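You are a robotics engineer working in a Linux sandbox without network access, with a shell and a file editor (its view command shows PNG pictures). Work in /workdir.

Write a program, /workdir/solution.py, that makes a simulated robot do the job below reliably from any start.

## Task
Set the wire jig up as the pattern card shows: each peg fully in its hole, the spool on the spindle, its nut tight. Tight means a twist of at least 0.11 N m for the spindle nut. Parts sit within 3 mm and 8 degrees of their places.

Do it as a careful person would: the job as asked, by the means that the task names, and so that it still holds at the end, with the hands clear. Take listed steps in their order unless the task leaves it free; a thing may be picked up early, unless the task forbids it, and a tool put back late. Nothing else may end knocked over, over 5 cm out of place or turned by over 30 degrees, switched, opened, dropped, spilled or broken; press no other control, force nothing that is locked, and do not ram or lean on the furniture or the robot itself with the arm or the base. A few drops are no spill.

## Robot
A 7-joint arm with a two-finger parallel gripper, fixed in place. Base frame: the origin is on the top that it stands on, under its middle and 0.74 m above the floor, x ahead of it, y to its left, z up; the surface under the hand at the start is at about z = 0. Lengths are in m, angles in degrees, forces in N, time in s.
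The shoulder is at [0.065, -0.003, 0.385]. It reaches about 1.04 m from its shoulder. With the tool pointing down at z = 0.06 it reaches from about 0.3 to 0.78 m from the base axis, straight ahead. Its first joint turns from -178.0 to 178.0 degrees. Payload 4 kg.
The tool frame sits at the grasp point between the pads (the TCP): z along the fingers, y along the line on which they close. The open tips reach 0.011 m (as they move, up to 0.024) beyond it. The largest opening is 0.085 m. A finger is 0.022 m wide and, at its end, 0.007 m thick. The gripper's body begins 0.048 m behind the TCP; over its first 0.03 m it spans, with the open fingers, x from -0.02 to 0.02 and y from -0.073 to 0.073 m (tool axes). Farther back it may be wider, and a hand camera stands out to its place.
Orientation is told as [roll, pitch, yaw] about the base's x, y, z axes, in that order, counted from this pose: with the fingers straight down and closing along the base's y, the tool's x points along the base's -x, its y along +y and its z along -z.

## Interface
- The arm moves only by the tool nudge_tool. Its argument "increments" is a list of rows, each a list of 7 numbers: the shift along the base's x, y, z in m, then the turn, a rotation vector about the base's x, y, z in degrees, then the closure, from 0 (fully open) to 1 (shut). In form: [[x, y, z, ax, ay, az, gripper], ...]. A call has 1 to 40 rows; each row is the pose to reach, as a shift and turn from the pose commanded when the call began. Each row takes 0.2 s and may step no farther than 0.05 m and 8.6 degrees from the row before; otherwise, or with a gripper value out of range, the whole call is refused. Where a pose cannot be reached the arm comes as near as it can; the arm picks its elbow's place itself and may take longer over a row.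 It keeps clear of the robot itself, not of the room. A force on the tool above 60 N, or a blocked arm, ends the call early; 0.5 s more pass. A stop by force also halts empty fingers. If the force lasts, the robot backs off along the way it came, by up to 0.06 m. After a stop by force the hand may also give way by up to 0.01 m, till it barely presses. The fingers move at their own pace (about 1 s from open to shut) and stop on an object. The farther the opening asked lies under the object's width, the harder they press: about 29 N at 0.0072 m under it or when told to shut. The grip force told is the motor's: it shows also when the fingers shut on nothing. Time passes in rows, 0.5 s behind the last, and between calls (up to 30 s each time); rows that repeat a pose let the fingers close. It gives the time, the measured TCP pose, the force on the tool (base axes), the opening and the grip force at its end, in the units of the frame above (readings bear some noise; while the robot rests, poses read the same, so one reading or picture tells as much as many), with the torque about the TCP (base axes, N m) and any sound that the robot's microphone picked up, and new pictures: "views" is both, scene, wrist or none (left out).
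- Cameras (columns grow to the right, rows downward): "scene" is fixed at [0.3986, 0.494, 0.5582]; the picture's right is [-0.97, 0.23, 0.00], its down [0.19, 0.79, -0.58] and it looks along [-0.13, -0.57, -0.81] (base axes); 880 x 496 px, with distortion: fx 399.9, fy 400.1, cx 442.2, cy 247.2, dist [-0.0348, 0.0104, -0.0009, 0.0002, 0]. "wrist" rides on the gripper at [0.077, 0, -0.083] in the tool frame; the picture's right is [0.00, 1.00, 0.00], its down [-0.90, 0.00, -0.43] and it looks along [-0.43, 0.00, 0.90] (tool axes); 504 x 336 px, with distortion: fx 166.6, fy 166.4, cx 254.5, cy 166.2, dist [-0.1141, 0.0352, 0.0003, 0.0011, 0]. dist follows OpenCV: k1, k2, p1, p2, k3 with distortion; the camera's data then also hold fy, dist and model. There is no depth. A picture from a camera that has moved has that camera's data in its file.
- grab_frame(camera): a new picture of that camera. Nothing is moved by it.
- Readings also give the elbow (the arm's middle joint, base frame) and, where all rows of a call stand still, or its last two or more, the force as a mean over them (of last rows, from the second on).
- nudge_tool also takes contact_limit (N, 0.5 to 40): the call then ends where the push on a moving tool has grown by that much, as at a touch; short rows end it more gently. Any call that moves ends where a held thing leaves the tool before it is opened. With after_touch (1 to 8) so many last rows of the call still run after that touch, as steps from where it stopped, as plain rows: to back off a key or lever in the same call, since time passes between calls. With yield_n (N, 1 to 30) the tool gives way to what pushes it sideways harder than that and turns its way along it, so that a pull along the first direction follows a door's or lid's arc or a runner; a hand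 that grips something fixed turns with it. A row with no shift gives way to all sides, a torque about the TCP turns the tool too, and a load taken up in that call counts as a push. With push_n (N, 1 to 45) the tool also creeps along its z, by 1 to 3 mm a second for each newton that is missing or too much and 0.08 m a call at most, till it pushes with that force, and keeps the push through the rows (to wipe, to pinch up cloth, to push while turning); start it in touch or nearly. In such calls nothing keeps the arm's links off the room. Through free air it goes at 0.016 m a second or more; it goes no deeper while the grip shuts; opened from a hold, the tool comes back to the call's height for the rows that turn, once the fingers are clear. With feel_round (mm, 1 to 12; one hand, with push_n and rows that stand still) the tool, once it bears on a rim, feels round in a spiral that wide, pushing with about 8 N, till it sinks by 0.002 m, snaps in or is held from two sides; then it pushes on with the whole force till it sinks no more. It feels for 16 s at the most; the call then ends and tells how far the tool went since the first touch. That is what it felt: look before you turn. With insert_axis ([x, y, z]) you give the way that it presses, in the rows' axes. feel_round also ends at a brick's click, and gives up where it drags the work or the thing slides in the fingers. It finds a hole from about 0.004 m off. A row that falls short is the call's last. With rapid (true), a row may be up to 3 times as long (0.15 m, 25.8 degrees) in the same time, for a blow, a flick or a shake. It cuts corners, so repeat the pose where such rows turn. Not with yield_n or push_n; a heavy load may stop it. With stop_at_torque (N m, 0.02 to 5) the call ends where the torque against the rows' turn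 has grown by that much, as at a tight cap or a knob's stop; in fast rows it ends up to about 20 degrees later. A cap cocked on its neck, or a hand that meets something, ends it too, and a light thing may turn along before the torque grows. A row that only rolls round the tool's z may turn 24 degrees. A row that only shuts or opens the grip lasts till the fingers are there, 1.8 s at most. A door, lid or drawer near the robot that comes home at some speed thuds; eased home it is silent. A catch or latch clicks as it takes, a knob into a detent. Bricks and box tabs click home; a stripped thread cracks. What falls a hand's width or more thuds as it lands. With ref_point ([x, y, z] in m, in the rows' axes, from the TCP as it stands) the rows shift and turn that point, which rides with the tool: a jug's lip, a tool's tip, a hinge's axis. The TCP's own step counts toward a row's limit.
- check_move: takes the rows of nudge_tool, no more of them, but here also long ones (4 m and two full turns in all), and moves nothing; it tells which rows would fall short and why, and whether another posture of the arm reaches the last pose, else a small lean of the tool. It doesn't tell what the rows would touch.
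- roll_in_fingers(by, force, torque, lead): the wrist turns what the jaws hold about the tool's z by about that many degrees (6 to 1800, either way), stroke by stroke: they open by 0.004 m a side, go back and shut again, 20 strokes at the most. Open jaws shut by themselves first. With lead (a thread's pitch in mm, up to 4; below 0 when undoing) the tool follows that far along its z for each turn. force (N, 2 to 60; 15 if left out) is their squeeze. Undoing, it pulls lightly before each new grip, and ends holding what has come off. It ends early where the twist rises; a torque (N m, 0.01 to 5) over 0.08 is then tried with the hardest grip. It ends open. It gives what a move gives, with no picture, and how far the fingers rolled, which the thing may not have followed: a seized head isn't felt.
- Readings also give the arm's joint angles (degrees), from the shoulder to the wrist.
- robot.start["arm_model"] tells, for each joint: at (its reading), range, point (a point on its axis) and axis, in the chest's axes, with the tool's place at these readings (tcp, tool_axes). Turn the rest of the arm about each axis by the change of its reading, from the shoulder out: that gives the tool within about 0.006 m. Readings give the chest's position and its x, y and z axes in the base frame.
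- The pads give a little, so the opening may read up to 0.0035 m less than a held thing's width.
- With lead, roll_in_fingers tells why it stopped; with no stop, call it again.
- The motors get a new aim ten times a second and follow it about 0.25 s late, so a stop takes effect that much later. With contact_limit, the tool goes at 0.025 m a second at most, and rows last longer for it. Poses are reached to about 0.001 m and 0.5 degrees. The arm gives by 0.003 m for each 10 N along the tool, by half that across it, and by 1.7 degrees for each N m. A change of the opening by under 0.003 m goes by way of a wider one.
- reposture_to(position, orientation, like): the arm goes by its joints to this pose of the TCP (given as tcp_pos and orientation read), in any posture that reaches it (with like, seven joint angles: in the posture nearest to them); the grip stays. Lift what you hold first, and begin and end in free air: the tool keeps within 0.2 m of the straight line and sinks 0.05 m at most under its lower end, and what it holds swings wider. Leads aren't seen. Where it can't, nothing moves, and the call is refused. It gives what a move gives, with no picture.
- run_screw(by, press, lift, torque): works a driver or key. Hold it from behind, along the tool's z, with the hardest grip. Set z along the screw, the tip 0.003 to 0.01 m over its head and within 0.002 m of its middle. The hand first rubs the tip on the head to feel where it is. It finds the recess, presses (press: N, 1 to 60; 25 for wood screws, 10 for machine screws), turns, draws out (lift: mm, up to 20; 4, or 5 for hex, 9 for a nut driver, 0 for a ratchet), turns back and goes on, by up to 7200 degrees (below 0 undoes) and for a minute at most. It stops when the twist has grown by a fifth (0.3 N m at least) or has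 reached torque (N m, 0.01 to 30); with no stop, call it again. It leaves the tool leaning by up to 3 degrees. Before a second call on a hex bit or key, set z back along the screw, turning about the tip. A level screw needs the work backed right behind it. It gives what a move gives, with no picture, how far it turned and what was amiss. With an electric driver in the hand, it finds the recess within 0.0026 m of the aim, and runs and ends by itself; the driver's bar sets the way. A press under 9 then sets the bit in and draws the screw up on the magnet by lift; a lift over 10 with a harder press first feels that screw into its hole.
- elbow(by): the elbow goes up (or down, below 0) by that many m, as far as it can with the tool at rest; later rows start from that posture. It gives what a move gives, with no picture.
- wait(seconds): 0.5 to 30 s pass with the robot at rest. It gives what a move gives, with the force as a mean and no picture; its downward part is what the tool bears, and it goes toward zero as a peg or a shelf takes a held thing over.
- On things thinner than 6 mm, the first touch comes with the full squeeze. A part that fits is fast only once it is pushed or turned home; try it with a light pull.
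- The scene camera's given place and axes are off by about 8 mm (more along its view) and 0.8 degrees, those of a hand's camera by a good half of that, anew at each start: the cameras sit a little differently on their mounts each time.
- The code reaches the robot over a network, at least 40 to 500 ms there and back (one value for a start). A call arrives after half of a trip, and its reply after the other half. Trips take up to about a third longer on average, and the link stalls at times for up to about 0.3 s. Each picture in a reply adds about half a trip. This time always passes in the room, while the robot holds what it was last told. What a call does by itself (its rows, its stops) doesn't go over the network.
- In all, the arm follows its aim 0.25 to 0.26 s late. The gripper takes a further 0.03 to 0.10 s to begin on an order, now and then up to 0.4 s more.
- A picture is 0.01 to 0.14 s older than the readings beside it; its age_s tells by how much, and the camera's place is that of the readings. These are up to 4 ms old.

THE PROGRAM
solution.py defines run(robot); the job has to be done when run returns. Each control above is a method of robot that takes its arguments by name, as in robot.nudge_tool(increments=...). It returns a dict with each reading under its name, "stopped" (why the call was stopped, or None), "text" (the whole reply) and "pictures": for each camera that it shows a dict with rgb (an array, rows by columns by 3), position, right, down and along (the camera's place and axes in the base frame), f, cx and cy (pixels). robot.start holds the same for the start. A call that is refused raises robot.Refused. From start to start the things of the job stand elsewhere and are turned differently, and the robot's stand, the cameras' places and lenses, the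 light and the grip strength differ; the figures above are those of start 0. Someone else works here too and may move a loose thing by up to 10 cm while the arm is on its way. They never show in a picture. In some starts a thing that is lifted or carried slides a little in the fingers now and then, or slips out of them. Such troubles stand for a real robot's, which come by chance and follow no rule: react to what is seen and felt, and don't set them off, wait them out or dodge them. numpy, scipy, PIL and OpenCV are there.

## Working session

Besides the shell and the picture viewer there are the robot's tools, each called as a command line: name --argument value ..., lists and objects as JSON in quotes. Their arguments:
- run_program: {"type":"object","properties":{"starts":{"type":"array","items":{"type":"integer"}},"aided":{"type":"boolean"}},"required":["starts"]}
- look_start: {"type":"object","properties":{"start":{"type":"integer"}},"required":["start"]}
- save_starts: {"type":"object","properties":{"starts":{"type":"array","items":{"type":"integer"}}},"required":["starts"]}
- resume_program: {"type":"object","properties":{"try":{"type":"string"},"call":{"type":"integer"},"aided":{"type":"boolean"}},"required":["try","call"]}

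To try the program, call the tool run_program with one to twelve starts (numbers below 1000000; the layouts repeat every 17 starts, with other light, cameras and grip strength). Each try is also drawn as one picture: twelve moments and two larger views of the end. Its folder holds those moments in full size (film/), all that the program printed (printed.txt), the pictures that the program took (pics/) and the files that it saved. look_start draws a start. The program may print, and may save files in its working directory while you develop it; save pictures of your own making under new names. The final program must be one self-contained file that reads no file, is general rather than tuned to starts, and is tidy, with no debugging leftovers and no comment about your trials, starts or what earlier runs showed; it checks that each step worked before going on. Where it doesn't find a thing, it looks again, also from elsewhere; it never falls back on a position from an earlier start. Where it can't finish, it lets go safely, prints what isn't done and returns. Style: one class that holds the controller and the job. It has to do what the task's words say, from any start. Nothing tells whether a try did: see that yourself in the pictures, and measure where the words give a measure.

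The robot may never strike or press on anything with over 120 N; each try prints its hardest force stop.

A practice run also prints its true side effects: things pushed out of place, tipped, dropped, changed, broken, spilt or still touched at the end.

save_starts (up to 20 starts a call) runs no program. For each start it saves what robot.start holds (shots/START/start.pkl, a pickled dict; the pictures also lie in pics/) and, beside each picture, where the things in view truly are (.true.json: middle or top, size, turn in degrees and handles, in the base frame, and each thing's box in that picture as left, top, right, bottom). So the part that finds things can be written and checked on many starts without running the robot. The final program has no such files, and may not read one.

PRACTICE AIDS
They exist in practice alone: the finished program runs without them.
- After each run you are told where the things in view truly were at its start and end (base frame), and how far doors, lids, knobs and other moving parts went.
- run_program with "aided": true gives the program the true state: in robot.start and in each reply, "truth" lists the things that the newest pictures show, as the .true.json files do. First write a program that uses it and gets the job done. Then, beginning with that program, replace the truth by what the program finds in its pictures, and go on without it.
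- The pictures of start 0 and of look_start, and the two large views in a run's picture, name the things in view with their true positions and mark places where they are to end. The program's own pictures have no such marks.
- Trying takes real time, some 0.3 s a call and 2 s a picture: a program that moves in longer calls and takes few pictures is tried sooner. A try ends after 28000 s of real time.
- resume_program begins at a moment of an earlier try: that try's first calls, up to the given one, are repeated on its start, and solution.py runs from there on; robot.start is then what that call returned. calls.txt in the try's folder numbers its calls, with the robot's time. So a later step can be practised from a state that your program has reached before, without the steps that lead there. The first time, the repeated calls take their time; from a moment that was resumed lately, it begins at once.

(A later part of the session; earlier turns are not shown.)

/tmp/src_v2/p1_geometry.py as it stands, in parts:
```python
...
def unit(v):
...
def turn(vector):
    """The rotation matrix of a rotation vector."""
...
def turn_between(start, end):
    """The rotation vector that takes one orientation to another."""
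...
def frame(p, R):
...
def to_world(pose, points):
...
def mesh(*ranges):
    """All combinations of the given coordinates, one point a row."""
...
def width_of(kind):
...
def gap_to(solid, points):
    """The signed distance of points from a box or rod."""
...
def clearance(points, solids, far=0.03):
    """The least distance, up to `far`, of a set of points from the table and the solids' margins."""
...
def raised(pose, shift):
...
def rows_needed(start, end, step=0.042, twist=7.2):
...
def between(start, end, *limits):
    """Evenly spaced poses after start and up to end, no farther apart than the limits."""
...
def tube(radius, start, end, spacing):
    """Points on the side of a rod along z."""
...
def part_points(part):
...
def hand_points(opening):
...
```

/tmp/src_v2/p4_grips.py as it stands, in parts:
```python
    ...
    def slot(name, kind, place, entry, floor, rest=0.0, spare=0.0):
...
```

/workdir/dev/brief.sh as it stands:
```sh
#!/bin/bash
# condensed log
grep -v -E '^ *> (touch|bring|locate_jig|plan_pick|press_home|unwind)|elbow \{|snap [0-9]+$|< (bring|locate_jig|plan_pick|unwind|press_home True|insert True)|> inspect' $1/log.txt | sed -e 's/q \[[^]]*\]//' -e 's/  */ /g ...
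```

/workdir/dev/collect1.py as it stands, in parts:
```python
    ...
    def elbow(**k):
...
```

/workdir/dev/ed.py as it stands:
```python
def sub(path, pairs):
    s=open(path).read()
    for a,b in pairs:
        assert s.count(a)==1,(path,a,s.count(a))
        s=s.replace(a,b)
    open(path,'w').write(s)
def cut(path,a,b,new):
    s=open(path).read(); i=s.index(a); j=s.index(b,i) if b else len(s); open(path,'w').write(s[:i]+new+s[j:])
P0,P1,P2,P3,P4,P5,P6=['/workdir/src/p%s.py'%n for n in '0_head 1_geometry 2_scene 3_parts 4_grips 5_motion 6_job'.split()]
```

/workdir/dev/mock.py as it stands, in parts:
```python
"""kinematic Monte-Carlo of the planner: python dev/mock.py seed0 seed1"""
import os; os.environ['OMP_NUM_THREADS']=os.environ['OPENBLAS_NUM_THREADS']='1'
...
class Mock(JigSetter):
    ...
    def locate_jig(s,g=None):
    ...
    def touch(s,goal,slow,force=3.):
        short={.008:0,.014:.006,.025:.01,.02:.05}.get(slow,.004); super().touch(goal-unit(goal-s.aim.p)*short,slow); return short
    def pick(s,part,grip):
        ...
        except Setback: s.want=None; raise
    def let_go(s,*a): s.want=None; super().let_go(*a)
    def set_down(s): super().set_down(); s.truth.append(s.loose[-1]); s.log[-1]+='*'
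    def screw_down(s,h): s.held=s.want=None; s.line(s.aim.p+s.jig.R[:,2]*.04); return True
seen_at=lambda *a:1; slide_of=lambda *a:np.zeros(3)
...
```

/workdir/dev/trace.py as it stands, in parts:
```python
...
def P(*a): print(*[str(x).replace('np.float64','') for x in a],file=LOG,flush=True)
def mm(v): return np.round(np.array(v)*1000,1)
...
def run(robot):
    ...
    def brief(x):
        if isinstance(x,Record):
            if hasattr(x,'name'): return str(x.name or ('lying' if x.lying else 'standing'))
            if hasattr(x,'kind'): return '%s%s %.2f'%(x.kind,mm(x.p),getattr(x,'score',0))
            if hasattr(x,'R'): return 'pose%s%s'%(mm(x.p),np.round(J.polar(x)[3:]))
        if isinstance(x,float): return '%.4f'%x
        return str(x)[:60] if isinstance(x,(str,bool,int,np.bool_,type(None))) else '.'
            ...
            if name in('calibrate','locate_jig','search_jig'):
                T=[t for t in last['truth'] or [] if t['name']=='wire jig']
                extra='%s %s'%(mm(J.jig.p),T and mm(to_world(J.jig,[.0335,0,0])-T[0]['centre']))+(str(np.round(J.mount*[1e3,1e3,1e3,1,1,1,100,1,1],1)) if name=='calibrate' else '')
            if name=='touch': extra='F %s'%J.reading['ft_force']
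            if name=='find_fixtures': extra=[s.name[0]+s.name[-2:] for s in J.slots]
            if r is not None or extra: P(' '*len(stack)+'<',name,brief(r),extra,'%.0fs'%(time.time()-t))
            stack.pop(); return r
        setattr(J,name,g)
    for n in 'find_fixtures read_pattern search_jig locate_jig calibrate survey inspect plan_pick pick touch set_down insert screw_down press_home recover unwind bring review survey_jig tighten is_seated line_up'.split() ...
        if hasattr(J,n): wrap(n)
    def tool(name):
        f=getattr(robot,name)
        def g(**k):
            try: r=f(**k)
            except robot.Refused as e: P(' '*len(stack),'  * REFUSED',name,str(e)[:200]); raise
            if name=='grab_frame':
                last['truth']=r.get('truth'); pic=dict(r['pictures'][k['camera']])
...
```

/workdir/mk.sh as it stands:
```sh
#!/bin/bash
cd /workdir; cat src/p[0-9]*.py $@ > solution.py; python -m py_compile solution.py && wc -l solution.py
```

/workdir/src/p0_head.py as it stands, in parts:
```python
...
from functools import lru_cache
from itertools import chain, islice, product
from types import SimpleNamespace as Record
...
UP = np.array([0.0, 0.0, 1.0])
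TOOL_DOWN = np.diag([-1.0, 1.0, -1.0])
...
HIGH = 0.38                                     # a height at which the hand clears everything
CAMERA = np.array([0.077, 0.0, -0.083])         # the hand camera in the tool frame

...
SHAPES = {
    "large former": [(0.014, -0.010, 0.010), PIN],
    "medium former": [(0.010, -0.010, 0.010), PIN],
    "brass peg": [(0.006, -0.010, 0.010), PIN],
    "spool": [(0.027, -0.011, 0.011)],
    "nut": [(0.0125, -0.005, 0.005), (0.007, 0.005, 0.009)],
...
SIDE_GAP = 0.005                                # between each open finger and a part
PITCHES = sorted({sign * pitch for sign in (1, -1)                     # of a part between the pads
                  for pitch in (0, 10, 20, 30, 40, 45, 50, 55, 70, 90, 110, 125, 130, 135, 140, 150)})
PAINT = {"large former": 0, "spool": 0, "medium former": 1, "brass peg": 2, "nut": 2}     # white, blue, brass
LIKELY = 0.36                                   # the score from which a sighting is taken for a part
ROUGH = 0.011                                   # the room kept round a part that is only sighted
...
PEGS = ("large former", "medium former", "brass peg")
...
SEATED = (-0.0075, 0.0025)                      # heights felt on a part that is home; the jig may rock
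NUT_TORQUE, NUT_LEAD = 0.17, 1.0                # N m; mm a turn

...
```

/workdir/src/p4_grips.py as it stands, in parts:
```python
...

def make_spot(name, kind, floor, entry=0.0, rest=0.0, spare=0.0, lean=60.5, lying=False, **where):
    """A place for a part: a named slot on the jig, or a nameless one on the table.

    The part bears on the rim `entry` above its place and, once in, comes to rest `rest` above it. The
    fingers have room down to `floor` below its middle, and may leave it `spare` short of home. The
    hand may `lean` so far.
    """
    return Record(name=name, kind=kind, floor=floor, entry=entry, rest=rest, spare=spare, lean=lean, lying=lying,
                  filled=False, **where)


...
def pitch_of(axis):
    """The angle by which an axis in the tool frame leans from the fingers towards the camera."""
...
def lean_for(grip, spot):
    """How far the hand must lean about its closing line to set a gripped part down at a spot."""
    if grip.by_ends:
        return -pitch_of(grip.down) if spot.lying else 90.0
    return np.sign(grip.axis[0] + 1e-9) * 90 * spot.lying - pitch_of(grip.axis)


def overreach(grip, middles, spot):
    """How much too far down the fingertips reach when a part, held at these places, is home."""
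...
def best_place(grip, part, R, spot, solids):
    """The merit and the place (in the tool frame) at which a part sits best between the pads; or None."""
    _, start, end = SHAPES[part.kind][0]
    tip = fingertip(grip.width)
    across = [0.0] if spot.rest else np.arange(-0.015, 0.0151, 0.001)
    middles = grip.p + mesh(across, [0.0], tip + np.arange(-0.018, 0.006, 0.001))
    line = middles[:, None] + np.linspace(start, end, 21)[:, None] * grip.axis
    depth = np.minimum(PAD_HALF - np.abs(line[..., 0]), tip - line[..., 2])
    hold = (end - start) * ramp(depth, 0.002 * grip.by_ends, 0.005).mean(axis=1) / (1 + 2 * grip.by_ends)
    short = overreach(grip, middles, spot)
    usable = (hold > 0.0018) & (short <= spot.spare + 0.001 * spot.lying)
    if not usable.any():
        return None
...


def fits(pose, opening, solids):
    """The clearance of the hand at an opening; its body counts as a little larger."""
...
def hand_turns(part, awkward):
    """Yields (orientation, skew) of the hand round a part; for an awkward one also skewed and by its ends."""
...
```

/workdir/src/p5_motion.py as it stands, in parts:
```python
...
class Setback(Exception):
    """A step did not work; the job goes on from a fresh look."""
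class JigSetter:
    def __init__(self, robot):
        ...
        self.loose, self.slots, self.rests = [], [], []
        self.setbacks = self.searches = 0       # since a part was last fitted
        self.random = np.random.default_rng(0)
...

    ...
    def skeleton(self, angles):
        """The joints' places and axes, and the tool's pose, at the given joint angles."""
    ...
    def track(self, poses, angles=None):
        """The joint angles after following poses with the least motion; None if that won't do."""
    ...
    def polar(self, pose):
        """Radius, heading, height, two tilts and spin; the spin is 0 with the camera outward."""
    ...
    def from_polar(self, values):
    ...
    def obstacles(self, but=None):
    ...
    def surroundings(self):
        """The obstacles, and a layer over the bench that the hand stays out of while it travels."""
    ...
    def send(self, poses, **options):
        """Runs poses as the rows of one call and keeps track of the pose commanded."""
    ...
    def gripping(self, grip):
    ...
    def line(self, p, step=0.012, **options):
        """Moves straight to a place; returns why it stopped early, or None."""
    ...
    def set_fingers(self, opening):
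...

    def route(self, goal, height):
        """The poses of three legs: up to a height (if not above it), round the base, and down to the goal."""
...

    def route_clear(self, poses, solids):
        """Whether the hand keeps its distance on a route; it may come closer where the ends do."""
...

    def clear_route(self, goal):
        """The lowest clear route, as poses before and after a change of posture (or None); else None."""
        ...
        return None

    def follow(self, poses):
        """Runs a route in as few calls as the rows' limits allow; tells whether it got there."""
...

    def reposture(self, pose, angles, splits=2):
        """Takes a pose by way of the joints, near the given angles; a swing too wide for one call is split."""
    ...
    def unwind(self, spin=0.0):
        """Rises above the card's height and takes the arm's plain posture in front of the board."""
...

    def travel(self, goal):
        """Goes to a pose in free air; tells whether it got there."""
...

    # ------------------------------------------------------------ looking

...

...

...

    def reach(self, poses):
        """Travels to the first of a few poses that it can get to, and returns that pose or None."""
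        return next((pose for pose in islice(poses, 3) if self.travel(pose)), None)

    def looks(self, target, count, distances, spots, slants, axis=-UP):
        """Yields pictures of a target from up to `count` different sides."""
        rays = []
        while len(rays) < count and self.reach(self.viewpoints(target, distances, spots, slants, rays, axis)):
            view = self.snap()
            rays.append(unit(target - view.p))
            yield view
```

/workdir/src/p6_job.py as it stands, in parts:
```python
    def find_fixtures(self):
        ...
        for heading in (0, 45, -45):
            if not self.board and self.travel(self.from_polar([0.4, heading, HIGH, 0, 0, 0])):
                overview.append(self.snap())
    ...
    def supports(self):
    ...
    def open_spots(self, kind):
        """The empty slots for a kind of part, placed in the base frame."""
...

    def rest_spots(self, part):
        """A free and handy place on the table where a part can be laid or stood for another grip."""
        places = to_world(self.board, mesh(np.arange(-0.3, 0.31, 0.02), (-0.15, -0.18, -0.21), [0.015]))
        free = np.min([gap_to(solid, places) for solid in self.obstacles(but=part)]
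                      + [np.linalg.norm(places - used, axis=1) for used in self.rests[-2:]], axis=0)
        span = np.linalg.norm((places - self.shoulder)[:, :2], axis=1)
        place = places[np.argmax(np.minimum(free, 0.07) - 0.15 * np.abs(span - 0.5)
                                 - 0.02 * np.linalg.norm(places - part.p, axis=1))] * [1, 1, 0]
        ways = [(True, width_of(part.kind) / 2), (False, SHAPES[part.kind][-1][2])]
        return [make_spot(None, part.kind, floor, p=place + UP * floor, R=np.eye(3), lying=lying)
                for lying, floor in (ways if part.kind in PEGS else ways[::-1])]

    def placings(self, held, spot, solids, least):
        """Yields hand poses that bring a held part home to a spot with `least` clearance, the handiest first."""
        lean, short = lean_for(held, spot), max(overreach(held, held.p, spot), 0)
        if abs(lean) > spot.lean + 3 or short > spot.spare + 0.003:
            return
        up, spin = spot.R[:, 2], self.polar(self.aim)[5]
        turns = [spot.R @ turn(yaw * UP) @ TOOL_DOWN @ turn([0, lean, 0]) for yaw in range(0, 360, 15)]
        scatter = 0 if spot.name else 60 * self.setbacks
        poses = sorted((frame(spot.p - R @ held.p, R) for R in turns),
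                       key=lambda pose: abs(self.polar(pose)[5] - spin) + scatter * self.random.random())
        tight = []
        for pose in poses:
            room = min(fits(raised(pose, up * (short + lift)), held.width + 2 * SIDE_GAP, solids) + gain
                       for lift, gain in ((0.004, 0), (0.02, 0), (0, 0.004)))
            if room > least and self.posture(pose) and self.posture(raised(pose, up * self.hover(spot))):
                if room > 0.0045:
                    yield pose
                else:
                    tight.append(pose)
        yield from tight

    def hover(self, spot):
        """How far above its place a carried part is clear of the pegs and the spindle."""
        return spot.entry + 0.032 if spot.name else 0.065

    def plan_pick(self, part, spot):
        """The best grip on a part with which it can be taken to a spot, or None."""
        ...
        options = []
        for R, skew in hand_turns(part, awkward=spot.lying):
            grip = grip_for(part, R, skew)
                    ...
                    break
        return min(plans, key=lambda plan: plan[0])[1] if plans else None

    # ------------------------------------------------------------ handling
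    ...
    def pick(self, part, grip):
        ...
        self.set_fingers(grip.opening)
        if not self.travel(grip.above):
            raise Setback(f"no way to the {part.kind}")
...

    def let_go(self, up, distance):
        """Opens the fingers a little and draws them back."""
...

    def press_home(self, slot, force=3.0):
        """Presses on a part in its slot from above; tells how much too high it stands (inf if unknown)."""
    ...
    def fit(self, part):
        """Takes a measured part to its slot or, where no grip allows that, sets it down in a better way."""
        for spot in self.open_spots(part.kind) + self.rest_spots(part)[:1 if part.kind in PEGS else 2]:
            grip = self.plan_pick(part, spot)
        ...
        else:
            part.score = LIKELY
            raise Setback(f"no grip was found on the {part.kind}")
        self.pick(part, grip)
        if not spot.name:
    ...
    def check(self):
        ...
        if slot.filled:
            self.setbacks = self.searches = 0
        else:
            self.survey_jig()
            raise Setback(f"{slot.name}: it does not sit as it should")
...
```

```bash
cd /workdir && cat > /tmp/e.py <<'E'
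exec(open('/workdir/dev/ed.py').read())
sub(P0,[("125, 130, 135, 140, 150)})","125, 130, 135, 140, 150, 165, 180)})"),
("from itertools import chain, islice, product","from itertools import chain, islice, product, takewhile"),
("NUT_TORQUE, NUT_LEAD = 0.17, 1.0                # N m; mm a turn","NUT_TORQUE, NUT_LEAD = 0.17, 0.001              # N m; m a turn")])
sub(P4,[
("lean=60.5, lying=False, **where","lean=60.5, tilt=0, **where"),
("lean=lean, lying=lying,","lean=lean, tilt=tilt,"),
("""    hand may `lean` so far.
""","""    hand may `lean` so far. At a `tilt` of 0 the part stands, at 90 it lies, at 180 it is upside down.
"""),
("""if spot.lying else 90.0
    return np.sign(grip.axis[0] + 1e-9) * 90 * spot.lying - pitch_of(grip.axis)""","""if spot.tilt == 90 else 90.0
    return np.copysign(spot.tilt, pitch_of(grip.axis)) - pitch_of(grip.axis)"""),
("0.001 * spot.lying","0.001 * (not spot.name)"),
])
cut(P5,'    def route(self','    def route_clear','''    def route(self, start, goal, height):
        """The poses of three legs: up to a height (if not above it), round the base, and down to the goal."""
        ends = self.polar(start), self.polar(goal)
        corners = [v + max(height - v[2], 0) * np.array([-0.3 * (v[0] > 0.68), 0, 1, 0, 0, 0]) for v in ends]
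        dense = [self.from_polar(values) for values in np.linspace(*corners, 9)]
        count = int(np.ceil(8 * max(rows_needed(a, b) for a, b in zip(dense, dense[1:]))))
        return (between(start, dense[0]) if height > ends[0][2] else [],
                [self.from_polar(values) for values in np.linspace(*corners, count + 1)[1:]],
                between(dense[-1], goal) if height > ends[1][2] else [])

''')
cut(P5,'    def clear_route(','    def follow(','''    def trackable(self, poses, angles=None):
        """Whether the arm can follow poses and end with its wrist well within its range."""
        angles = self.track(poses, angles)
        return bool(angles) and abs(angles[4]) < 130 and abs(angles[6]) < 166

    def glide_to(self, goal):
        """Goes to a pose by the lowest clear route that needs no change of posture; tells whether it got there."""
        solids = self.surroundings()
        for height in ROUTE_HEIGHTS:
            poses = sum(self.route(self.aim, goal, height), [])
            if self.trackable(poses) and self.route_clear(poses, solids):
                return self.follow(poses)
        return False

    def swing_to(self, goal):
        """Goes to a pose with a change of posture in free air; tells whether it got there."""
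        solids, posture = self.surroundings(), self.posture(goal)
        for height in ROUTE_HEIGHTS[3:] if posture else ():
            rise, sweep, fall = self.route(self.aim, goal, height)
            first, last = self.track(rise), self.track(fall[::-1] + sweep[-1:], posture)
            if first and last and all(map(self.arm_clear, np.linspace(first, last, 12))):
                swing = [self.skeleton(angles)[2] for angles in np.linspace(first, last, 24)]
                if min(pose.p[2] for pose in swing) > 0.15 and self.route_clear(rise + swing + sweep[-1:] + fall, solids):
                    return self.follow(rise) and self.reposture(sweep[-1], last) and self.follow(fall)
        return False

''')
cut(P5,'    def travel(self','    # ------------------------------------------------------------ looking','''    def reach(self, poses):
        """Goes to the first of a few poses that it can get to in the simplest way; returns that pose or None."""
        if abs(self.reading["joint angles"][2]) > 20:
            self.reading = self.robot.elbow(by=0.3)
        goals = []
        for goal in islice(poses, 8):
            goals.append(goal)
            if self.glide_to(goal):
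                return goal
        for goal in goals[:4]:
            if self.swing_to(goal):
                return goal
        for goal in goals[:2]:
            if self.unwind(self.polar(goal)[5]) and (self.glide_to(goal) or self.swing_to(goal)):
                return goal
        return None

''')
cut(P5,'''    def reach(self, poses):
        """Travels to the first''','    def looks(','')
sub(P0,[("CAMERA = np.array([0.077","ROUTE_HEIGHTS = (0.0, 0.10, 0.13, 0.17, 0.22, 0.28, 0.34)\nCAMERA = np.array([0.077")])
sub(P6,[
("self.travel(self.from_polar([0.4, heading, HIGH, 0, 0, 0]))","self.reach([self.from_polar([0.4, heading, HIGH, 0, 0, 0])])"),
("if not self.travel(grip.above):","if not self.reach([grip.above]):"),
("hand_turns(part, awkward=spot.lying)","hand_turns(part, awkward=spot.tilt == 90)"),
("self.rest_spots(part)[:1 if part.kind in PEGS else 2]","self.rest_spots(part)"),
])
cut(P6,'    def rest_spots(','    def hover(','''    def rest_spots(self, part):
        """A free and handy place on the table, with the ways in which a part can rest there for a new grip."""
        places = to_world(self.board, mesh(np.arange(-0.3, 0.31, 0.02), (-0.15, -0.18, -0.21), [0.015]))
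        free = np.min([gap_to(solid, places) for solid in self.obstacles(but=part)]
                      + [np.linalg.norm(places - used, axis=1) for used in self.rests[-2:]], axis=0)
        span = np.linalg.norm((places - self.shoulder)[:, :2], axis=1)
        place = places[np.argmax(np.minimum(free, 0.06) - 0.15 * np.abs(span - 0.5)
                                 - 0.02 * np.linalg.norm(places - part.p, axis=1))] * [1, 1, 0]
        pieces = SHAPES[part.kind]
        floors = {0: pieces[-1][2], 90: pieces[0][0], 180: -pieces[0][1]}
        return [make_spot(None, part.kind, floors[tilt], p=place + UP * floors[tilt], R=np.eye(3), tilt=tilt)
                for tilt in ((90, 180) if part.kind in PEGS else (0, 90, 180))]

    def placings(self, held, spot, solids, least, start=None):
        """Yields hand poses that bring a held part home to a spot with `least` clearance, the handiest first.

        A part is best laid across the arm's reach: the hand can then lean towards either of its ends.
        """
        def effort(pose):
            outward = abs(pose.R @ held.axis @ unit((spot.p - self.shoulder) * [1, 1, 0])) * (spot.tilt == 90)
            return abs(self.polar(pose)[5] - spin) + 300 * outward + 30 * self.setbacks * self.random.random()

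        lean, short = lean_for(held, spot), max(overreach(held, held.p, spot), 0)
        if abs(lean) > spot.lean + 3 or short > spot.spare + 0.003:
            return
        up, spin, tight = spot.R[:, 2], self.polar(start or self.aim)[5], []
        turns = [spot.R @ turn(yaw * UP) @ TOOL_DOWN @ turn([0, lean, 0]) for yaw in range(0, 360, 15)]
        for pose in sorted((frame(spot.p - R @ held.p, R) for R in turns), key=effort):
            room = min(fits(raised(pose, up * (short + lift)), held.width + 2 * SIDE_GAP, solids) + gain
                       for lift, gain in ((0.004, 0), (0.02, 0), (0, 0.004)))
            if room > least and self.posture(pose) and self.posture(raised(pose, up * self.hover(spot))):
                if room > 0.0045:
                    yield pose
                else:
                    tight.append(pose)
        yield from tight

''')
sub(P6,[("""        return min(plans, key=lambda plan: plan[0])[1] if plans else None
""","""        grips = [grip for _, grip in sorted(plans, key=lambda plan: plan[0])]
        return next(chain((grip for grip in grips if self.carries_low(grip, spot, solids)), grips), None)

    def carries_low(self, grip, spot, solids):
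        \"\"\"Whether a part can go from its pick to a spot close over the bench, with no change of posture.\"\"\"
        goals = (raised(pose, spot.R[:, 2] * self.hover(spot))
                 for pose in islice(self.placings(grip, spot, solids, 0.003, grip.above), 8))
        return any(self.trackable(sum(self.route(grip.above, goal, 0.1), []), self.posture(grip.above)) for goal in goals)

    def plan_shove(self, part):
        \"\"\"The poses from and to which the shut fingers can push a part into the open, and its shift; or None.\"\"\"
        solids, points, tips = self.obstacles(but=part), part_points(part), hand_points(0.0)[0]
        floor, outward = points[:, 2].min(), unit((part.p - self.shoulder) * [1, 1, 0])
        ring = tube(width_of(part.kind) / 2 + 0.035, 0, 0, 0.006) + part.p * [1, 1, 0] + UP * (floor + 0.004)
        pushes = []
        for way in (turn(heading * UP) @ self.board.R[:, 0] for heading in range(0, 360, 15)):
            for length in takewhile(lambda length: clearance(points + way * length + UP * 0.005, solids) > -0.002,
                                    np.arange(0.01, 0.16, 0.01)):
                cramped = np.mean(np.min([gap_to(solid, ring + way * length) - solid.margin for solid in solids], axis=0) < 0)
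                span = np.linalg.norm((part.p + way * length - self.shoulder)[:2])
                pushes.append((cramped + 2 * abs(length - 0.03) + 3 * max(abs(span - 0.5) - 0.2, 0)
                               + 0.02 * self.setbacks * self.random.random(), way, length))
        for _, way, length in sorted(pushes, key=lambda push: push[0])[:60]:
            side = np.cross(UP, way)
            for tilt, yaw, aside in product((0, -20, 20, -40, 40), range(0, 360, 90), (0, 0.004, -0.004, 0.008, -0.008)):
                R = turn(tilt * np.cross(outward, UP)) @ np.c_[way, side, UP] @ turn(yaw * UP) @ TOOL_DOWN
                low = (tips @ R.T)[tips @ R[2] < np.min(tips @ R[2]) + np.ptp(points[:, 2])]
                start = frame(way * (np.min(points @ way) - np.max(low @ way) - 0.004) + UP * (floor + 0.003 - low[:, 2].min())
                              + side * (part.p @ side - np.mean(low @ side) + aside), R)
                path = [raised(start, UP * lift) for lift in (0.06, 0.03, 0.015, 0)] + between(
                    start, raised(start, way * (length + 0.004)), 0.012)
                if all(map(self.posture, (path[0], start, path[-1]))) and all(fits(pose, 0.0, solids) > 0.001 for pose in path):
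                    return start, path[-1], way * length
        return None
"""),
("""            part.score = LIKELY
            raise Setback(f"no grip was found on the {part.kind}")
""","""            if part.kind in self.stuck:
                self.shove(part)
            self.stuck.add(part.kind)
            part.score = LIKELY
            raise Setback(f"no grip was found on the {part.kind}")
"""),
("""    def let_go(self""","""    def shove(self, part):
        \"\"\"Pushes a part that can't be gripped where it is to a more open place.\"\"\"
        plan = self.plan_shove(part)
        self.set_fingers(0)
        if plan and self.reach([raised(plan[0], UP * 0.06)]):
            start, end, shift = plan
            if self.touch(start.p, 0.012) < 0.003:
                left = self.touch(end.p, 0.002, force=5.0)
                part.p, part.margin = part.p + shift - unit(shift) * left, ROUGH
                self.line(self.aim.p - unit(shift) * 0.003)
            self.line(self.aim.p + UP * 0.06)

    def let_go(self"""),
("""            self.setbacks = self.searches = 0
        else:""","""            self.setbacks = self.searches = 0
            self.stuck.clear()
        else:"""),
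])
sub(P5,[("""        self.setbacks = self.searches = 0       # since""","""        self.stuck = set()                      # kinds of part on which no grip was found
        self.setbacks = self.searches = 0       # since""")])
cut(P6,'    def screw_down(','    def press_home(','''    def screw_down(self, grip, height):
        """Runs the nut down by about a height in strokes about the spindle; tells whether it came tight."""
        def turned(degrees, sunk):
            R = turn(-degrees * up)
            return frame(middle + R @ (start.p - middle) - up * min(sunk, height), R @ start.R)

        def free(degrees):
            return self.posture(turned(degrees, height)) and fits(turned(degrees, 0), opening, solids) > 0.002

        start, up, opening, solids = self.aim, self.jig.R[:, 2], grip.width + 2 * SIDE_GAP, self.obstacles()
        middle, self.held = to_world(start, grip.p), None
        first, last = (sign * 5 * len(list(takewhile(free, sign * np.arange(5, 50, 5)))) for sign in (-1, 1))
        sunk, stops = 0.0, 0
        while stops < 2 and sunk < height + 0.0025 and last - first >= 20:
            self.set_fingers(opening)
            self.send(between(self.aim, turned(0, sunk), 0.01)[:0] + self.arc(turned, first, sunk))
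            self.set_fingers(0)
            if not self.gripping(grip):
                break
            stroke = [turned(first + step, sunk + step / 360 * NUT_LEAD) for step in range(5, last - first + 1, 5)]
            stopped = self.send(stroke, stop_at_torque=NUT_TORQUE)
            stops = stops + 1 if stopped else 0
            sunk += turn_between(self.aim.R, turned(first, 0).R) @ up / 360 * NUT_LEAD
        self.set_fingers(opening)
        self.line(self.aim.p + up * 0.04)
        return stops == 2

    def tighten(self, slot):
        """Screws the nut, which is held on the spindle's tip, home; tells whether it is down and tight."""
        grip, height = self.held, slot.rest
        for _ in range(4):
            tight, height = self.screw_down(grip, height), self.press_home(slot)
            if tight and SEATED[0] < height < SEATED[1]:
                return True
            if not SEATED[0] < height < slot.entry:
                return False
            self.locate_jig()
            self.open_spots(slot.kind)
            self.set_fingers(grip.opening)
            height, up = max(height, 0), self.jig.R[:, 2]
            above = self.reach(raised(pose, up * 0.04) for pose in self.placings(grip, slot, self.obstacles(), 0.0015))
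            if not above or self.touch(above.p + up * (height - 0.04), 0.012) > 0.003:
                return False
        return False

''')
sub(P6,[("""            self.send(between(self.aim, turned(0, sunk), 0.01)[:0] + self.arc(turned, first, sunk))
""","""            now = turn_between(self.aim.R, start.R) @ up
            self.send([turned(degrees, sunk) for degrees in np.linspace(now, first, int((now - first) / 7) + 2)[1:]])
""")])
E
python /tmp/e.py; sed -i "s/('lying' if x.lying else 'standing')/'tilt%d'%x.tilt/; s/is_seated line_up'/is_seated line_up shove swing_to'/" dev/trace.py; grep -n "lying" src/*.py dev/trace.py; cat > dev/nutonly.py <<'E'
def inject(J,robot,P):
    ff=J.find_fixtures
    def g():
        ff(); J.slots=J.slots[-2:]
    J.find_fixtures=g
    nt=robot.nudge_tool
    def n(**k):
        r=nt(**k)
        if 'stop_at_torque' in k: P('      stroke',len(k['increments']),mm(r['tcp_pos']),'F',r['ft_force'],'M',r['moment'],'w',r['gripper_width'],r['stopped'],r.get('heard'))
        return r
    robot.nudge_tool=n
E
./mk.sh dev/trace.py dev/nutonly.py
```

```text
1802 solution.py
```

```bash
cd /workdir && python - <<'E'
s=open('dev/mock.py').read()
s=s.replace("def screw_down(s,h):","def screw_down(s,g,h):").replace("spot.lying","spot.tilt==90").replace("spot.name,spot.tilt==90,","spot.name,spot.tilt,")
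s=s.replace("short={.008:0,","short={.008:0,.012:0,.002:0,")
s=s.replace("    def let_go(s,*a)","""    def shove(s,part):
        p=part.p; super().shove(part); s.log.append('SHOVE%.0f'%(1e3*np.linalg.norm(part.p-p)))
        low=part_points(part); sup=s.supports()
        while clearance(part_points(part),sup)>.0012: part.p=part.p-UP*.001
    def swing_to(s,g):
        n=s.reps; r=super().swing_to(g)
        if s.held and s.reps>n: s.log.append('SWING')
        return r
    def let_go(s,*a)""")
open('dev/mock.py','w').write(s)
E
(for s in 3 11 7 34 46 12 45 9 38; do python dev/mock.py $s $((s+1)); done > /tmp/mock_a.txt 2>&1 &) ; sleep 1
```

```text
(no output)
```

run_program --starts '[127,116,102,108]' --aided true

```text
start 127: the program ran to its end; ended at 1206 s after 587 calls; force stops 0; side effects: none; picture: runs/016_start127/film.png
truly, at the start (base frame, m): wire jig middle [0.347, -0.017, 0.033], turned -163.0 degrees; large former middle [0.514, 0.014, 0.016], turned -75.0 degrees; large former middle [0.783, -0.206, 0.016], turned -58.0 degrees; medium former middle [0.42, -0.188, 0.028], turned -138.0 degrees; medium former middle [0.689, -0.229, 0.028], turned 109.0 degrees; brass peg middle [0.749, -0.255, 0.016], turned 89.0 degrees; brass peg middle [0.618, -0.25, 0.006], turned 63.0 degrees; brass peg middle [0.69, -0.161, 0.021], turned 148.0 degrees; brass peg middle [0.57, -0.15, 0.03], turned -52.0 degrees; brass peg middle [0.511, -0.246, 0.016], turned -64.0 degrees; copper spool middle [0.314, -0.2, 0.023], turned 75.0 degrees; spindle nut middle [0.195, -0.253, 0.012], turned -4.0 degrees; jig pattern card middle [0.417, -0.373, 0.133], turned -178.0 degrees; jig parts board middle [0.44, -0.136, 0.013], turned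 -180.0 degrees
truly, at the end (base frame, m): wire jig middle [0.347, -0.017, 0.033], turned -163.0 degrees; large former middle [0.514, 0.014, 0.016], turned -75.0 degrees; large former middle [0.783, -0.206, 0.016], turned -58.0 degrees; medium former middle [0.42, -0.188, 0.028], turned -138.0 degrees; medium former middle [0.689, -0.229, 0.028], turned 109.0 degrees; brass peg middle [0.749, -0.255, 0.016], turned 89.0 degrees; brass peg middle [0.618, -0.25, 0.006], turned 63.0 degrees; brass peg middle [0.69, -0.161, 0.021], turned 147.0 degrees; brass peg middle [0.57, -0.151, 0.03], turned -53.0 degrees; brass peg middle [0.511, -0.246, 0.016], turned -64.0 degrees; copper spool middle [0.275, -0.06, 0.035], turned 93.0 degrees; spindle nut middle [0.275, -0.058, 0.06], turned 128.0 degrees; jig parts board middle [0.44, -0.136, 0.013], turned -180.0 degrees; jig pattern card middle [0.417, -0.373, 0.133], turned -178.0 degrees
Setback: the nut did not come tight.
Not done: nut tight on the spindle

start 116: the program ran to its end; ended at 494 s after 215 calls; force stops 0; side effects: none; picture: runs/016_start116/film.png
truly, at the start (base frame, m): wire jig middle [0.392, 0.313, 0.035], turned 123.0 degrees; large former middle [0.639, 0.393, 0.016], turned -33.0 degrees; large former middle [0.707, 0.095, 0.016], turned 174.0 degrees; medium former middle [0.563, 0.35, 0.016], turned 166.0 degrees; medium former middle [0.731, 0.342, 0.016], turned 83.0 degrees; brass peg middle [0.701, 0.355, 0.016], turned -173.0 degrees; brass peg middle [0.759, 0.198, 0.006], turned 82.0 degrees; brass peg middle [0.52, 0.134, 0.028], turned -178.0 degrees; brass peg middle [0.694, 0.3, 0.028], turned 160.0 degrees; brass peg middle [0.771, 0.249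, 0.016], turned -9.0 degrees; copper spool middle [0.176, 0.304, 0.023], turned 102.0 degrees; spindle nut middle [0.171, 0.238, 0.019], turned 133.0 degrees; jig pattern card middle [0.393, -0.051, 0.133], turned 178.0 degrees; jig parts board middle [0.44, 0.214, 0.013], turned 180.0 degrees
truly, at the end (base frame, m): wire jig middle [0.391, 0.314, 0.035], turned 123.0 degrees; large former middle [0.639, 0.393, 0.016], turned -33.0 degrees; medium former middle [0.563, 0.35, 0.016], turned 166.0 degrees; medium former middle [0.731, 0.342, 0.016], turned 83.0 degrees; brass peg middle [0.701, 0.355, 0.016], turned -173.0 degrees; brass peg middle [0.759, 0.198, 0.006], turned 82.0 degrees; brass peg middle [0.52, 0.134, 0.028], turned -177.0 degrees; brass peg middle [0.694, 0.3, 0.028], turned 160.0 degrees; brass peg middle [0.771, 0.249, 0.016], turned -9.0 degrees; copper spool middle [0.33, 0.372, 0.033], turned 50.0 degrees; spindle nut middle [0.331, 0.371, 0.053], turned 126.0 degrees; jig parts board middle [0.44, 0.214, 0.013], turned -180.0 degrees; jig pattern card middle [0.393, -0.051, 0.133], turned 178.0 degrees
The jig is set up as the card shows.

start 102: the program ran to its end; ended at 511 s after 212 calls; force stops 0; side effects: none; picture: runs/016_start102/film.png
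truly, at the start (base frame, m): wire jig middle [0.454, 0.12, 0.035], turned -135.0 degrees; large former middle [0.351, 0.217, 0.016], turned -10.0 degrees; large former middle [0.691, 0.192, 0.016], turned -115.0 degrees; medium former middle [0.465, 0.322, 0.016], turned 102.0 degrees; medium former middle [0.723, 0.33, 0.016], turned -92.0 degrees; brass peg middle [0.493, 0.343, 0.016], turned 151.0 degrees; brass peg middle [0.675, 0.319, 0.03], turned -6.0 degrees; brass peg middle [0.419, 0.252, 0.016], turned -59.0 degrees; brass peg middle [0.742, 0.224, 0.016], turned 157.0 degrees; brass peg middle [0.555, 0.374, 0.016], turned 168.0 degrees; copper spool middle [0.23, 0.098, 0.011], turned -115.0 degrees; spindle nut middle [0.323, 0.152, 0.007], turned -47.0 degrees; jig parts board middle [0.478, 0.144, 0.013], turned -135.0 degrees; jig pattern card middle [0.635, -0.016, 0.133], turned -137.0 degrees
truly, at the end (base frame, m): wire jig middle [0.454, 0.12, 0.035], turned -135.0 degrees; large former middle [0.351, 0.217, 0.016], turned -10.0 degrees; large former middle [0.691, 0.192, 0.016], turned -115.0 degrees; medium former middle [0.465, 0.322, 0.016], turned 102.0 degrees; medium former middle [0.723, 0.33, 0.016], turned -92.0 degrees; brass peg middle [0.493, 0.343, 0.016], turned 151.0 degrees; brass peg middle [0.681, 0.312, 0.021], turned 13.0 degrees; brass peg middle [0.419, 0.252, 0.016], turned -59.0 degrees; brass peg middle [0.742, 0.224, 0.016], turned 157.0 degrees; brass peg middle [0.555, 0.374, 0.016], turned 168.0 degrees; copper spool middle [0.41, 0.049, 0.033], turned -145.0 degrees; spindle nut middle [0.41, 0.049, 0.053], turned -56.0 degrees; jig parts board middle [0.478, 0.144, 0.013], turned -135.0 degrees; jig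 pattern card middle [0.635, -0.016, 0.133], turned -137.0 degrees
The jig is set up as the card shows.

start 108: the program ran to its end; ended at 551 s after 230 calls; force stops 0; side effects: none; picture: runs/016_start108/film.png
truly, at the start (base frame, m): wire jig middle [0.296, 0.252, 0.031], turned 146.0 degrees; large former middle [0.61, 0.403, 0.016], turned 27.0 degrees; large former middle [0.528, 0.443, 0.016], turned -96.0 degrees; medium former middle [0.411, 0.132, 0.028], turned -53.0 degrees; medium former middle [0.487, 0.126, 0.028], turned -177.0 degrees; brass peg middle [0.378, 0.107, 0.028], turned -115.0 degrees; brass peg middle [0.488, 0.389, 0.016], turned -16.0 degrees; brass peg middle [0.659, 0.229, 0.016], turned 100.0 degrees; brass peg middle [0.631, 0.261, 0.028], turned -122.0 degrees; brass peg middle [0.451, 0.034, 0.016], turned 110.0 degrees; copper spool middle [0.203, 0.064, 0.023], turned 155.0 degrees; spindle nut middle [0.218, -0.012, 0.019], turned 179.0 degrees; jig parts board middle [0.407, 0.144, 0.013], turned -135.0 degrees
truly, at the end (base frame, m): wire jig middle [0.295, 0.253, 0.031], turned 146.0 degrees; large former middle [0.61, 0.403, 0.016], turned 27.0 degrees; medium former middle [0.411, 0.132, 0.028], turned -53.0 degrees; medium former middle [0.487, 0.126, 0.028], turned -177.0 degrees; brass peg middle [0.378, 0.107, 0.028], turned -115.0 degrees; brass peg middle [0.488, 0.389, 0.016], turned -16.0 degrees; brass peg middle [0.659, 0.229, 0.016], turned 100.0 degrees; brass peg middle [0.632, 0.261, 0.028], turned -122.0 degrees; brass peg middle [0.451, 0.034, 0.016], turned 110.0 degrees; copper spool middle [0.217, 0.281, 0.025], turned -141.0 degrees; spindle nut middle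 [0.216, 0.282, 0.044], turned -109.0 degrees; jig parts board middle [0.407, 0.144, 0.013], turned -135.0 degrees; jig pattern card middle [0.593, -0.064, 0.133], turned -125.0 degrees
The jig is set up as the card shows.
```

```bash
cd /workdir; for s in 116 102 108; do echo == $s; grep 'pick None' runs/016_start$s/log.txt | tail -1; grep -E 'stroke' runs/016_start$s/log.txt | awk 'NR<4||NR%8==0{print NR,$0} {a[NR]=$0} END{print NR; for(i=NR-3;i<=NR;i++)print a[i]}' | sed -e 's/  */ /g' | cut -c1-200; grep -E '< (screw_down|press_home)' runs/016_start$s/log.txt | tail -2; done; echo == 127; bash dev/brief.sh runs/016_start127 170 | grep -A200 -m1 'inspect nut' | awk '/stroke/{n++; if(n>4&&n%10)next} {print}' | head -75; cut -c1-500 /tmp/mock_a.txt
```

```text
== 116
 < pick None held [-0.6  0.  21.5] pitch 10 w 0.0239 27s
1 stroke 18 [335.7 371.1 81.3] F [1.8, -2.8, 1.6] M [-0.03, -0.04, 0.05] w 0.0248 None None
2 stroke 18 [335.7 371.2 81.3] F [0.8, -0.9, -0.8] M [-0.03, -0.02, -0.04] w 0.0246 None None
3 stroke 18 [335.5 371.2 80.8] F [1.6, -1.8, 0.2] M [-0.05, -0.03, 0.04] w 0.0249 None None
8 stroke 18 [335.7 371.4 80.5] F [1.8, 0.1, 0.0] M [-0.06, -0.02, 0.03] w 0.0248 None None
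16 stroke 18 [335. 371.4 78.7] F [1.0, -0.9, 0.3] M [-0.04, 0.02, 0.03] w 0.0246 None None
24 stroke 18 [334.8 372.5 76.7] F [0.1, -0.2, -0.6] M [-0.02, 0.02, -0.16] w 0.0245 stopped in row 17: the torque grew by the amount asked; the commanded pose is now the measured one None
25
 stroke 18 [335.2 371.5 77.1] F [-2.5, 0.5, -0.2] M [0.0, 0.02, 0.0] w 0.0244 None None
 stroke 18 [335.4 371.5 77.1] F [1.3, -0.9, 0.2] M [-0.01, 0.0, -0.01] w 0.0243 None None
 stroke 18 [334.8 372.5 76.7] F [0.1, -0.2, -0.6] M [-0.02, 0.02, -0.16] w 0.0245 stopped in row 17: the torque grew by the amount asked; the commanded pose is now the measured one None
 stroke 18 [331.1 376.1 75.6] F [0.1, 0.2, 0.6] M [0.0, 0.08, -0.17] w 0.0236 stopped in row 3: the torque grew by the amount asked; the commanded pose is now the measured one None
  < screw_down True  279s
  < press_home 0.0004  7s
== 102
 < pick None held [-0.   0.  20.4] pitch 0 w 0.0239 15s
1 stroke 18 [409.7 47.9 80.6] F [-2.7, -0.5, -1.1] M [-0.02, -0.03, -0.02] w 0.0249 None None
2 stroke 18 [409.8 48.4 80.2] F [-0.1, 0.2, -3.1] M [-0.02, -0.01, 0.01] w 0.0249 None None
3 stroke 18 [410. 48.6 80.4] F [2.5, 1.0, -0.1] M [-0.01, 0.03, 0.02] w 0.0252 None None
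8 stroke 18 [410. 48.4 78.9] F [-0.5, 3.3, 0.4] M [0.01, -0.06, 0.02] w 0.0248 None None
16 stroke 18 [410.1 48.7 77.9] F [-1.6, 3.6, 2.2] M [0.05, 0.04, 0.02] w 0.0247 None None
24 stroke 18 [409.9 48.8 75.9] F [-0.8, -0.5, -0.5] M [0.02, 0.07, 0.07] w 0.0245 None None
26
 stroke 18 [409.8 48.6 76.4] F [-0.2, -1.0, 0.5] M [-0.05, 0.0, 0.01] w 0.0252 None None
 stroke 18 [409.9 48.8 75.9] F [-0.8, -0.5, -0.5] M [0.02, 0.07, 0.07] w 0.0245 None None
 stroke 18 [409.8 48.7 75.9] F [-1.1, -0.5, -0.3] M [-0.02, 0.02, -0.13] w 0.0244 stopped in row 4: the torque grew by the amount asked; the commanded pose is now the measured one None
 stroke 18 [410.3 48.6 74.9] F [-0.4, -0.6, -0.8] M [0.0, 0.0, -0.04] w 0.0237 stopped in row 3: the torque grew by the amount asked; the commanded pose is now the measured one None
  < screw_down True  306s
  < press_home 0.0007  8s
== 108
 < pick None held [ 0.2  0.  20.5] pitch 0 w 0.0251 12s
1 stroke 18 [214.4 282.5 72.7] F [-2.8, -1.3, 1.0] M [-0.01, 0.04, 0.0] w 0.0239 None None
2 stroke 18 [214.6 282.5 72.8] F [-0.9, -0.9, 0.0] M [0.04, 0.03, -0.01] w 0.0239 None None
3 stroke 18 [214.3 282.3 72.3] F [-0.4, -0.6, 0.0] M [-0.01, 0.02, 0.02] w 0.0241 None None
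8 stroke 18 [214.1 282.2 71. ] F [-1.0, -2.8, 0.4] M [-0.09, 0.02, -0.01] w 0.024 None None
16 stroke 18 [214.1 282.6 68.1] F [-2.4, -0.9, 0.4] M [0.0, 0.01, 0.02] w 0.0239 None None
24 stroke 18 [214.6 282.7 65.4] F [-1.6, 1.0, -0.9] M [0.03, 0.01, -0.15] w 0.024 stopped in row 18: the torque grew by the amount asked; the commanded pose is now the measured one None
25
 stroke 18 [214.2 282.7 66.9] F [-1.0, -0.1, 0.1] M [0.03, -0.02, -0.02] w 0.0243 None None
 stroke 18 [214.5 282.7 65.9] F [-2.4, -1.1, 0.9] M [0.01, 0.14, -0.02] w 0.0241 None None
 stroke 18 [214.6 282.7 65.4] F [-1.6, 1.0, -0.9] M [0.03, 0.01, -0.15] w 0.024 stopped in row 18: the torque grew by the amount asked; the commanded pose is now the measured one None
 stroke 18 [215.6 282.6 66.6] F [-1.4, -0.2, 0.7] M [-0.02, 0.03, -0.05] w 0.0238 stopped in row 3: the torque grew by the amount asked; the commanded pose is now the measured one None
  < screw_down True  352s
  < press_home 0.0007  6s
== 127
 < inspect nut[ 195.2 -254. 12.5] 1.00 err [0.4 1. 0.5] tilt 90/90 23s
 > pick nut[ 195.2 -254. 12.5] 1.00 nut[ 0. 0. 17.7] 0.00 @201/330
 seen_at 0.95 nut
 < touch 0.0006 F [-0.2, -0.4, -0.4] 2s
 < pick None held [ 0.4 0. 18.1] pitch 90 w 0.0240 19s
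 > set_down @230/349
 < touch 0.0060 F [0.0, -0.3, -0.4] 4s
 > swing_to pose[552.5 54.3 63.9][ 0. -0. 54.] @249/375
 * reposture_to {} [552.2 55. 169.8] F [0.3, -0.2, 0.0] None
 < swing_to True 10s
 < inspect nut[563.8 74. 12.5] 0.96 err [-0.2 0.7 0.5] tilt 90/90 30s
 > pick nut[563.8 74. 12.5] 0.96 nut[-2. 0. 22.7] 0.00 @275/404
 seen_at 1.01 nut
 < touch -0.0008 F [-0.6, -0.4, -0.1] 2s
 < pick None held [-1.9 0. 22.6] pitch -55 w 0.0240 18s
 > set_down @302/422
 < touch 0.0054 F [0.3, 0.2, 1.4] 4s
 < inspect nut[583.8 13.7 9. ] 0.90 err [-0.2 0.7 -0. ] tilt 0/0 22s
 > pick nut[583.8 13.7 9. ] 0.90 nut[ 0. 0. 21.7] 0.00 @326/457
 seen_at 0.80 nut
 < touch 0.0001 F [0.4, 0.6, 0.3] 3s
 < pick None held [ 0.7 0. 22.2] pitch -10 w 0.0243 16s
 > insert nut tight on the spindle @346/473
 > line_up nut tight on the spindle @346/473
 snap 36 in hand err [ 1.2 -1.2 0.5] tilt 5/4
 < line_up True 10s
 < touch 0.0102 F [0.5, 0.3, -0.4] 5s
 > tighten nut tight on the spindle @360/491
 > screw_down nut[ 0.7 0. 22.2] 0.00 0.0065 @360/491
 < screw_down False 3s
 < touch 0.0156 F [-0.2, -0.2, 0.4] 3s
 < press_home 0.0056 7s
 < touch 0.0000 F [0.0, 0.1, -0.1] 3s
 > screw_down nut[ 0.7 0. 22.2] 0.00 0.0056 @384/512
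 < screw_down False 2s
 < touch 0.0162 F [1.0, -0.3, 0.8] 3s
 < press_home 0.0062 6s
 < touch 0.0002 F [-0.1, -0.5, 0.6] 2s
 > screw_down nut[ 0.7 0. 22.2] 0.00 0.0062 @404/530
 < screw_down False 3s
 < touch 0.0161 F [-0.7, -0.1, -0.4] 3s
 < press_home 0.0061 6s
 < touch -0.0004 F [0.2, 1.2, 0.7] 3s
 > screw_down nut[ 0.7 0. 22.2] 0.00 0.0061 @424/549
 < screw_down False 3s
 < touch 0.0159 F [-0.2, 0.4, 0.2] 3s
 < press_home 0.0059 7s
 < touch 0.0002 F [0.0, -0.2, -0.3] 2s
 < tighten False 77s
 > recover @446/568
 < inspect brass peg[ 689.7 -165.1 24.2] 0.92 err [0.1 0.4 0. ] tilt 54/60 26s
 < inspect brass peg[ 570.3 -150.9 35.2] 0.93 err [ 0.4 0.4 -0.3] tilt 3/6 23s
 > survey @514/653
 < survey None l0.86 l0.72 m0.80 m0.73 b0.69 b0.64 40s
 > survey_jig @541/693
 < inspect brass peg[ 510.9 -244.8 21. ] 0.87 err [-0.1 1.2 -0.5] tilt 0/0 27s
 < inspect brass peg[ 689.1 -165.4 24.4] 0.95 err [-0.6 0. 0.1] tilt 54/60 17s
 > survey @602/764
 < survey None l0.79 l0.77 m0.70 m0.69 b0.69 b0.58 s0.34 74s
 > survey_jig @657/837
 < inspect brass peg[ 749.3 -254. 21. ] 0.92 err [ 0.3 1. -0.5] tilt 0/0 19s
 < inspect brass peg[ 570. -151.2 35.6] 0.92 err [-0. 0.2 0.1] tilt 4/6 18s
 > survey @722/904
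 < survey None l0.85 l0.74 m0.81 m0.73 b0.72 b0.66 37s
 > survey_jig @749/941
 < inspect brass peg[ 510.8 -245.2 21. ] 0.88 err [-0.2 0.8 -0.5] tilt 0/0 23s
 < inspect brass peg[ 747.9 -253.9 21. ] 0.67 err [-1.1 1.1 -0.5] tilt 0/0 22s
 > survey @813/1014
 < survey None l0.82 l0.76 m0.77 m0.72 b0.62 b0.58 79s
 > survey_jig @876/1093
 < inspect brass peg[ 749. -253.9 21. ] 0.71 err [ 0. 1.1 -0.5] tilt 0/0 19s
 < inspect brass peg[ 688.7 -164.6 23.2] 0.92 err [-0.8 1. -0.7] tilt 58/60 19s
 > survey @944/1164
 < survey None l0.75 l0.72 m0.78 m0.71 b0.67 b0.65 38s
 > survey_jig @969/1202
OK  3 L13 233s spindle r 0.39 reps 2 b0>-10 m0>0 b0>-10 [no grip was found on the brass peg.] l0>-10 m3>-0 l0>0 b64>-45 b0>0 [no grip was found on the brass peg.] SHOVE90 [no grip was found on the brass peg.] b90>125* b90>40 s0>0 n0>0
OK  11 L0 160s spindle r 0.50 reps 2 l180>130* l90>40 b180>135* b90>45 l0>0 b90>-90* b90>-40 m0>0 m0>0 b90>40 b1>-0 b180>180* b180>130* b90>40 LIMIT[ -19.   28.  -15.  136.  111.  -35. -209.] s0>10 n90>-90* n90>-55* n0>0
OK  7 L16 70s spindle r 0.69 reps 0 [no grip was found on the brass peg.] l0>0 b6>-0 m0>0 b9>-10 l0>0 b0>0 m0>0 b90>-40 b90>0* b90>40 s0>-10 n0>0
OK  34 L3 75s spindle r 0.44 reps 1 b0>0 l0>0 b0>0 b180>-130* b90>30 b0>0 l0>0 b0>0 m90>55 m180>130* m90>30 s0>-10 n0>0
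OK  46 L8 78s spindle r 0.42 reps 1 b0>0 l90>55 b0>0 m0>0 l0>-10 b0>0 b0>0 b0>0 m90>50 s0>10 n0>20* n0>-0
OK  12 L10 100s spindle r 0.48 reps 1 b180>140* b90>40 b0>0 b0>-10 b58>40 l180>-130* l90>-50 m0>0 m90>-110* m90>55 b90>40 l0>0 s0>30 n0>30* n0>-0
OK  45 L15 93s spindle r 0.35 reps 1 b0>0 m0>0 l5>0 l180>-150* l90>55 m0>0 b0>0 b4>0 b90>-90* b90>-55 [brass peg in C1: it did not go in.]* b90>55 b0>0 s0>0 n0>10
OK  9 L6 94s spindle r 0.36 reps 4 b0>-10 b90>40 l90>55 l180>125* l90>40 b0>0 b90>-90* b90>40 b0>10 m0>10 m49>-10 s0>0 n0>20* n0>0
OK  38 L3 81s spindle r 0.50 reps 0 b0>0 l90>40 b90>-90* b90>-50 m0>0 m0>0 b0>0 b90>90* b90>50 b0>0 l0>0 s90>-55 n0>20* n0>0
```

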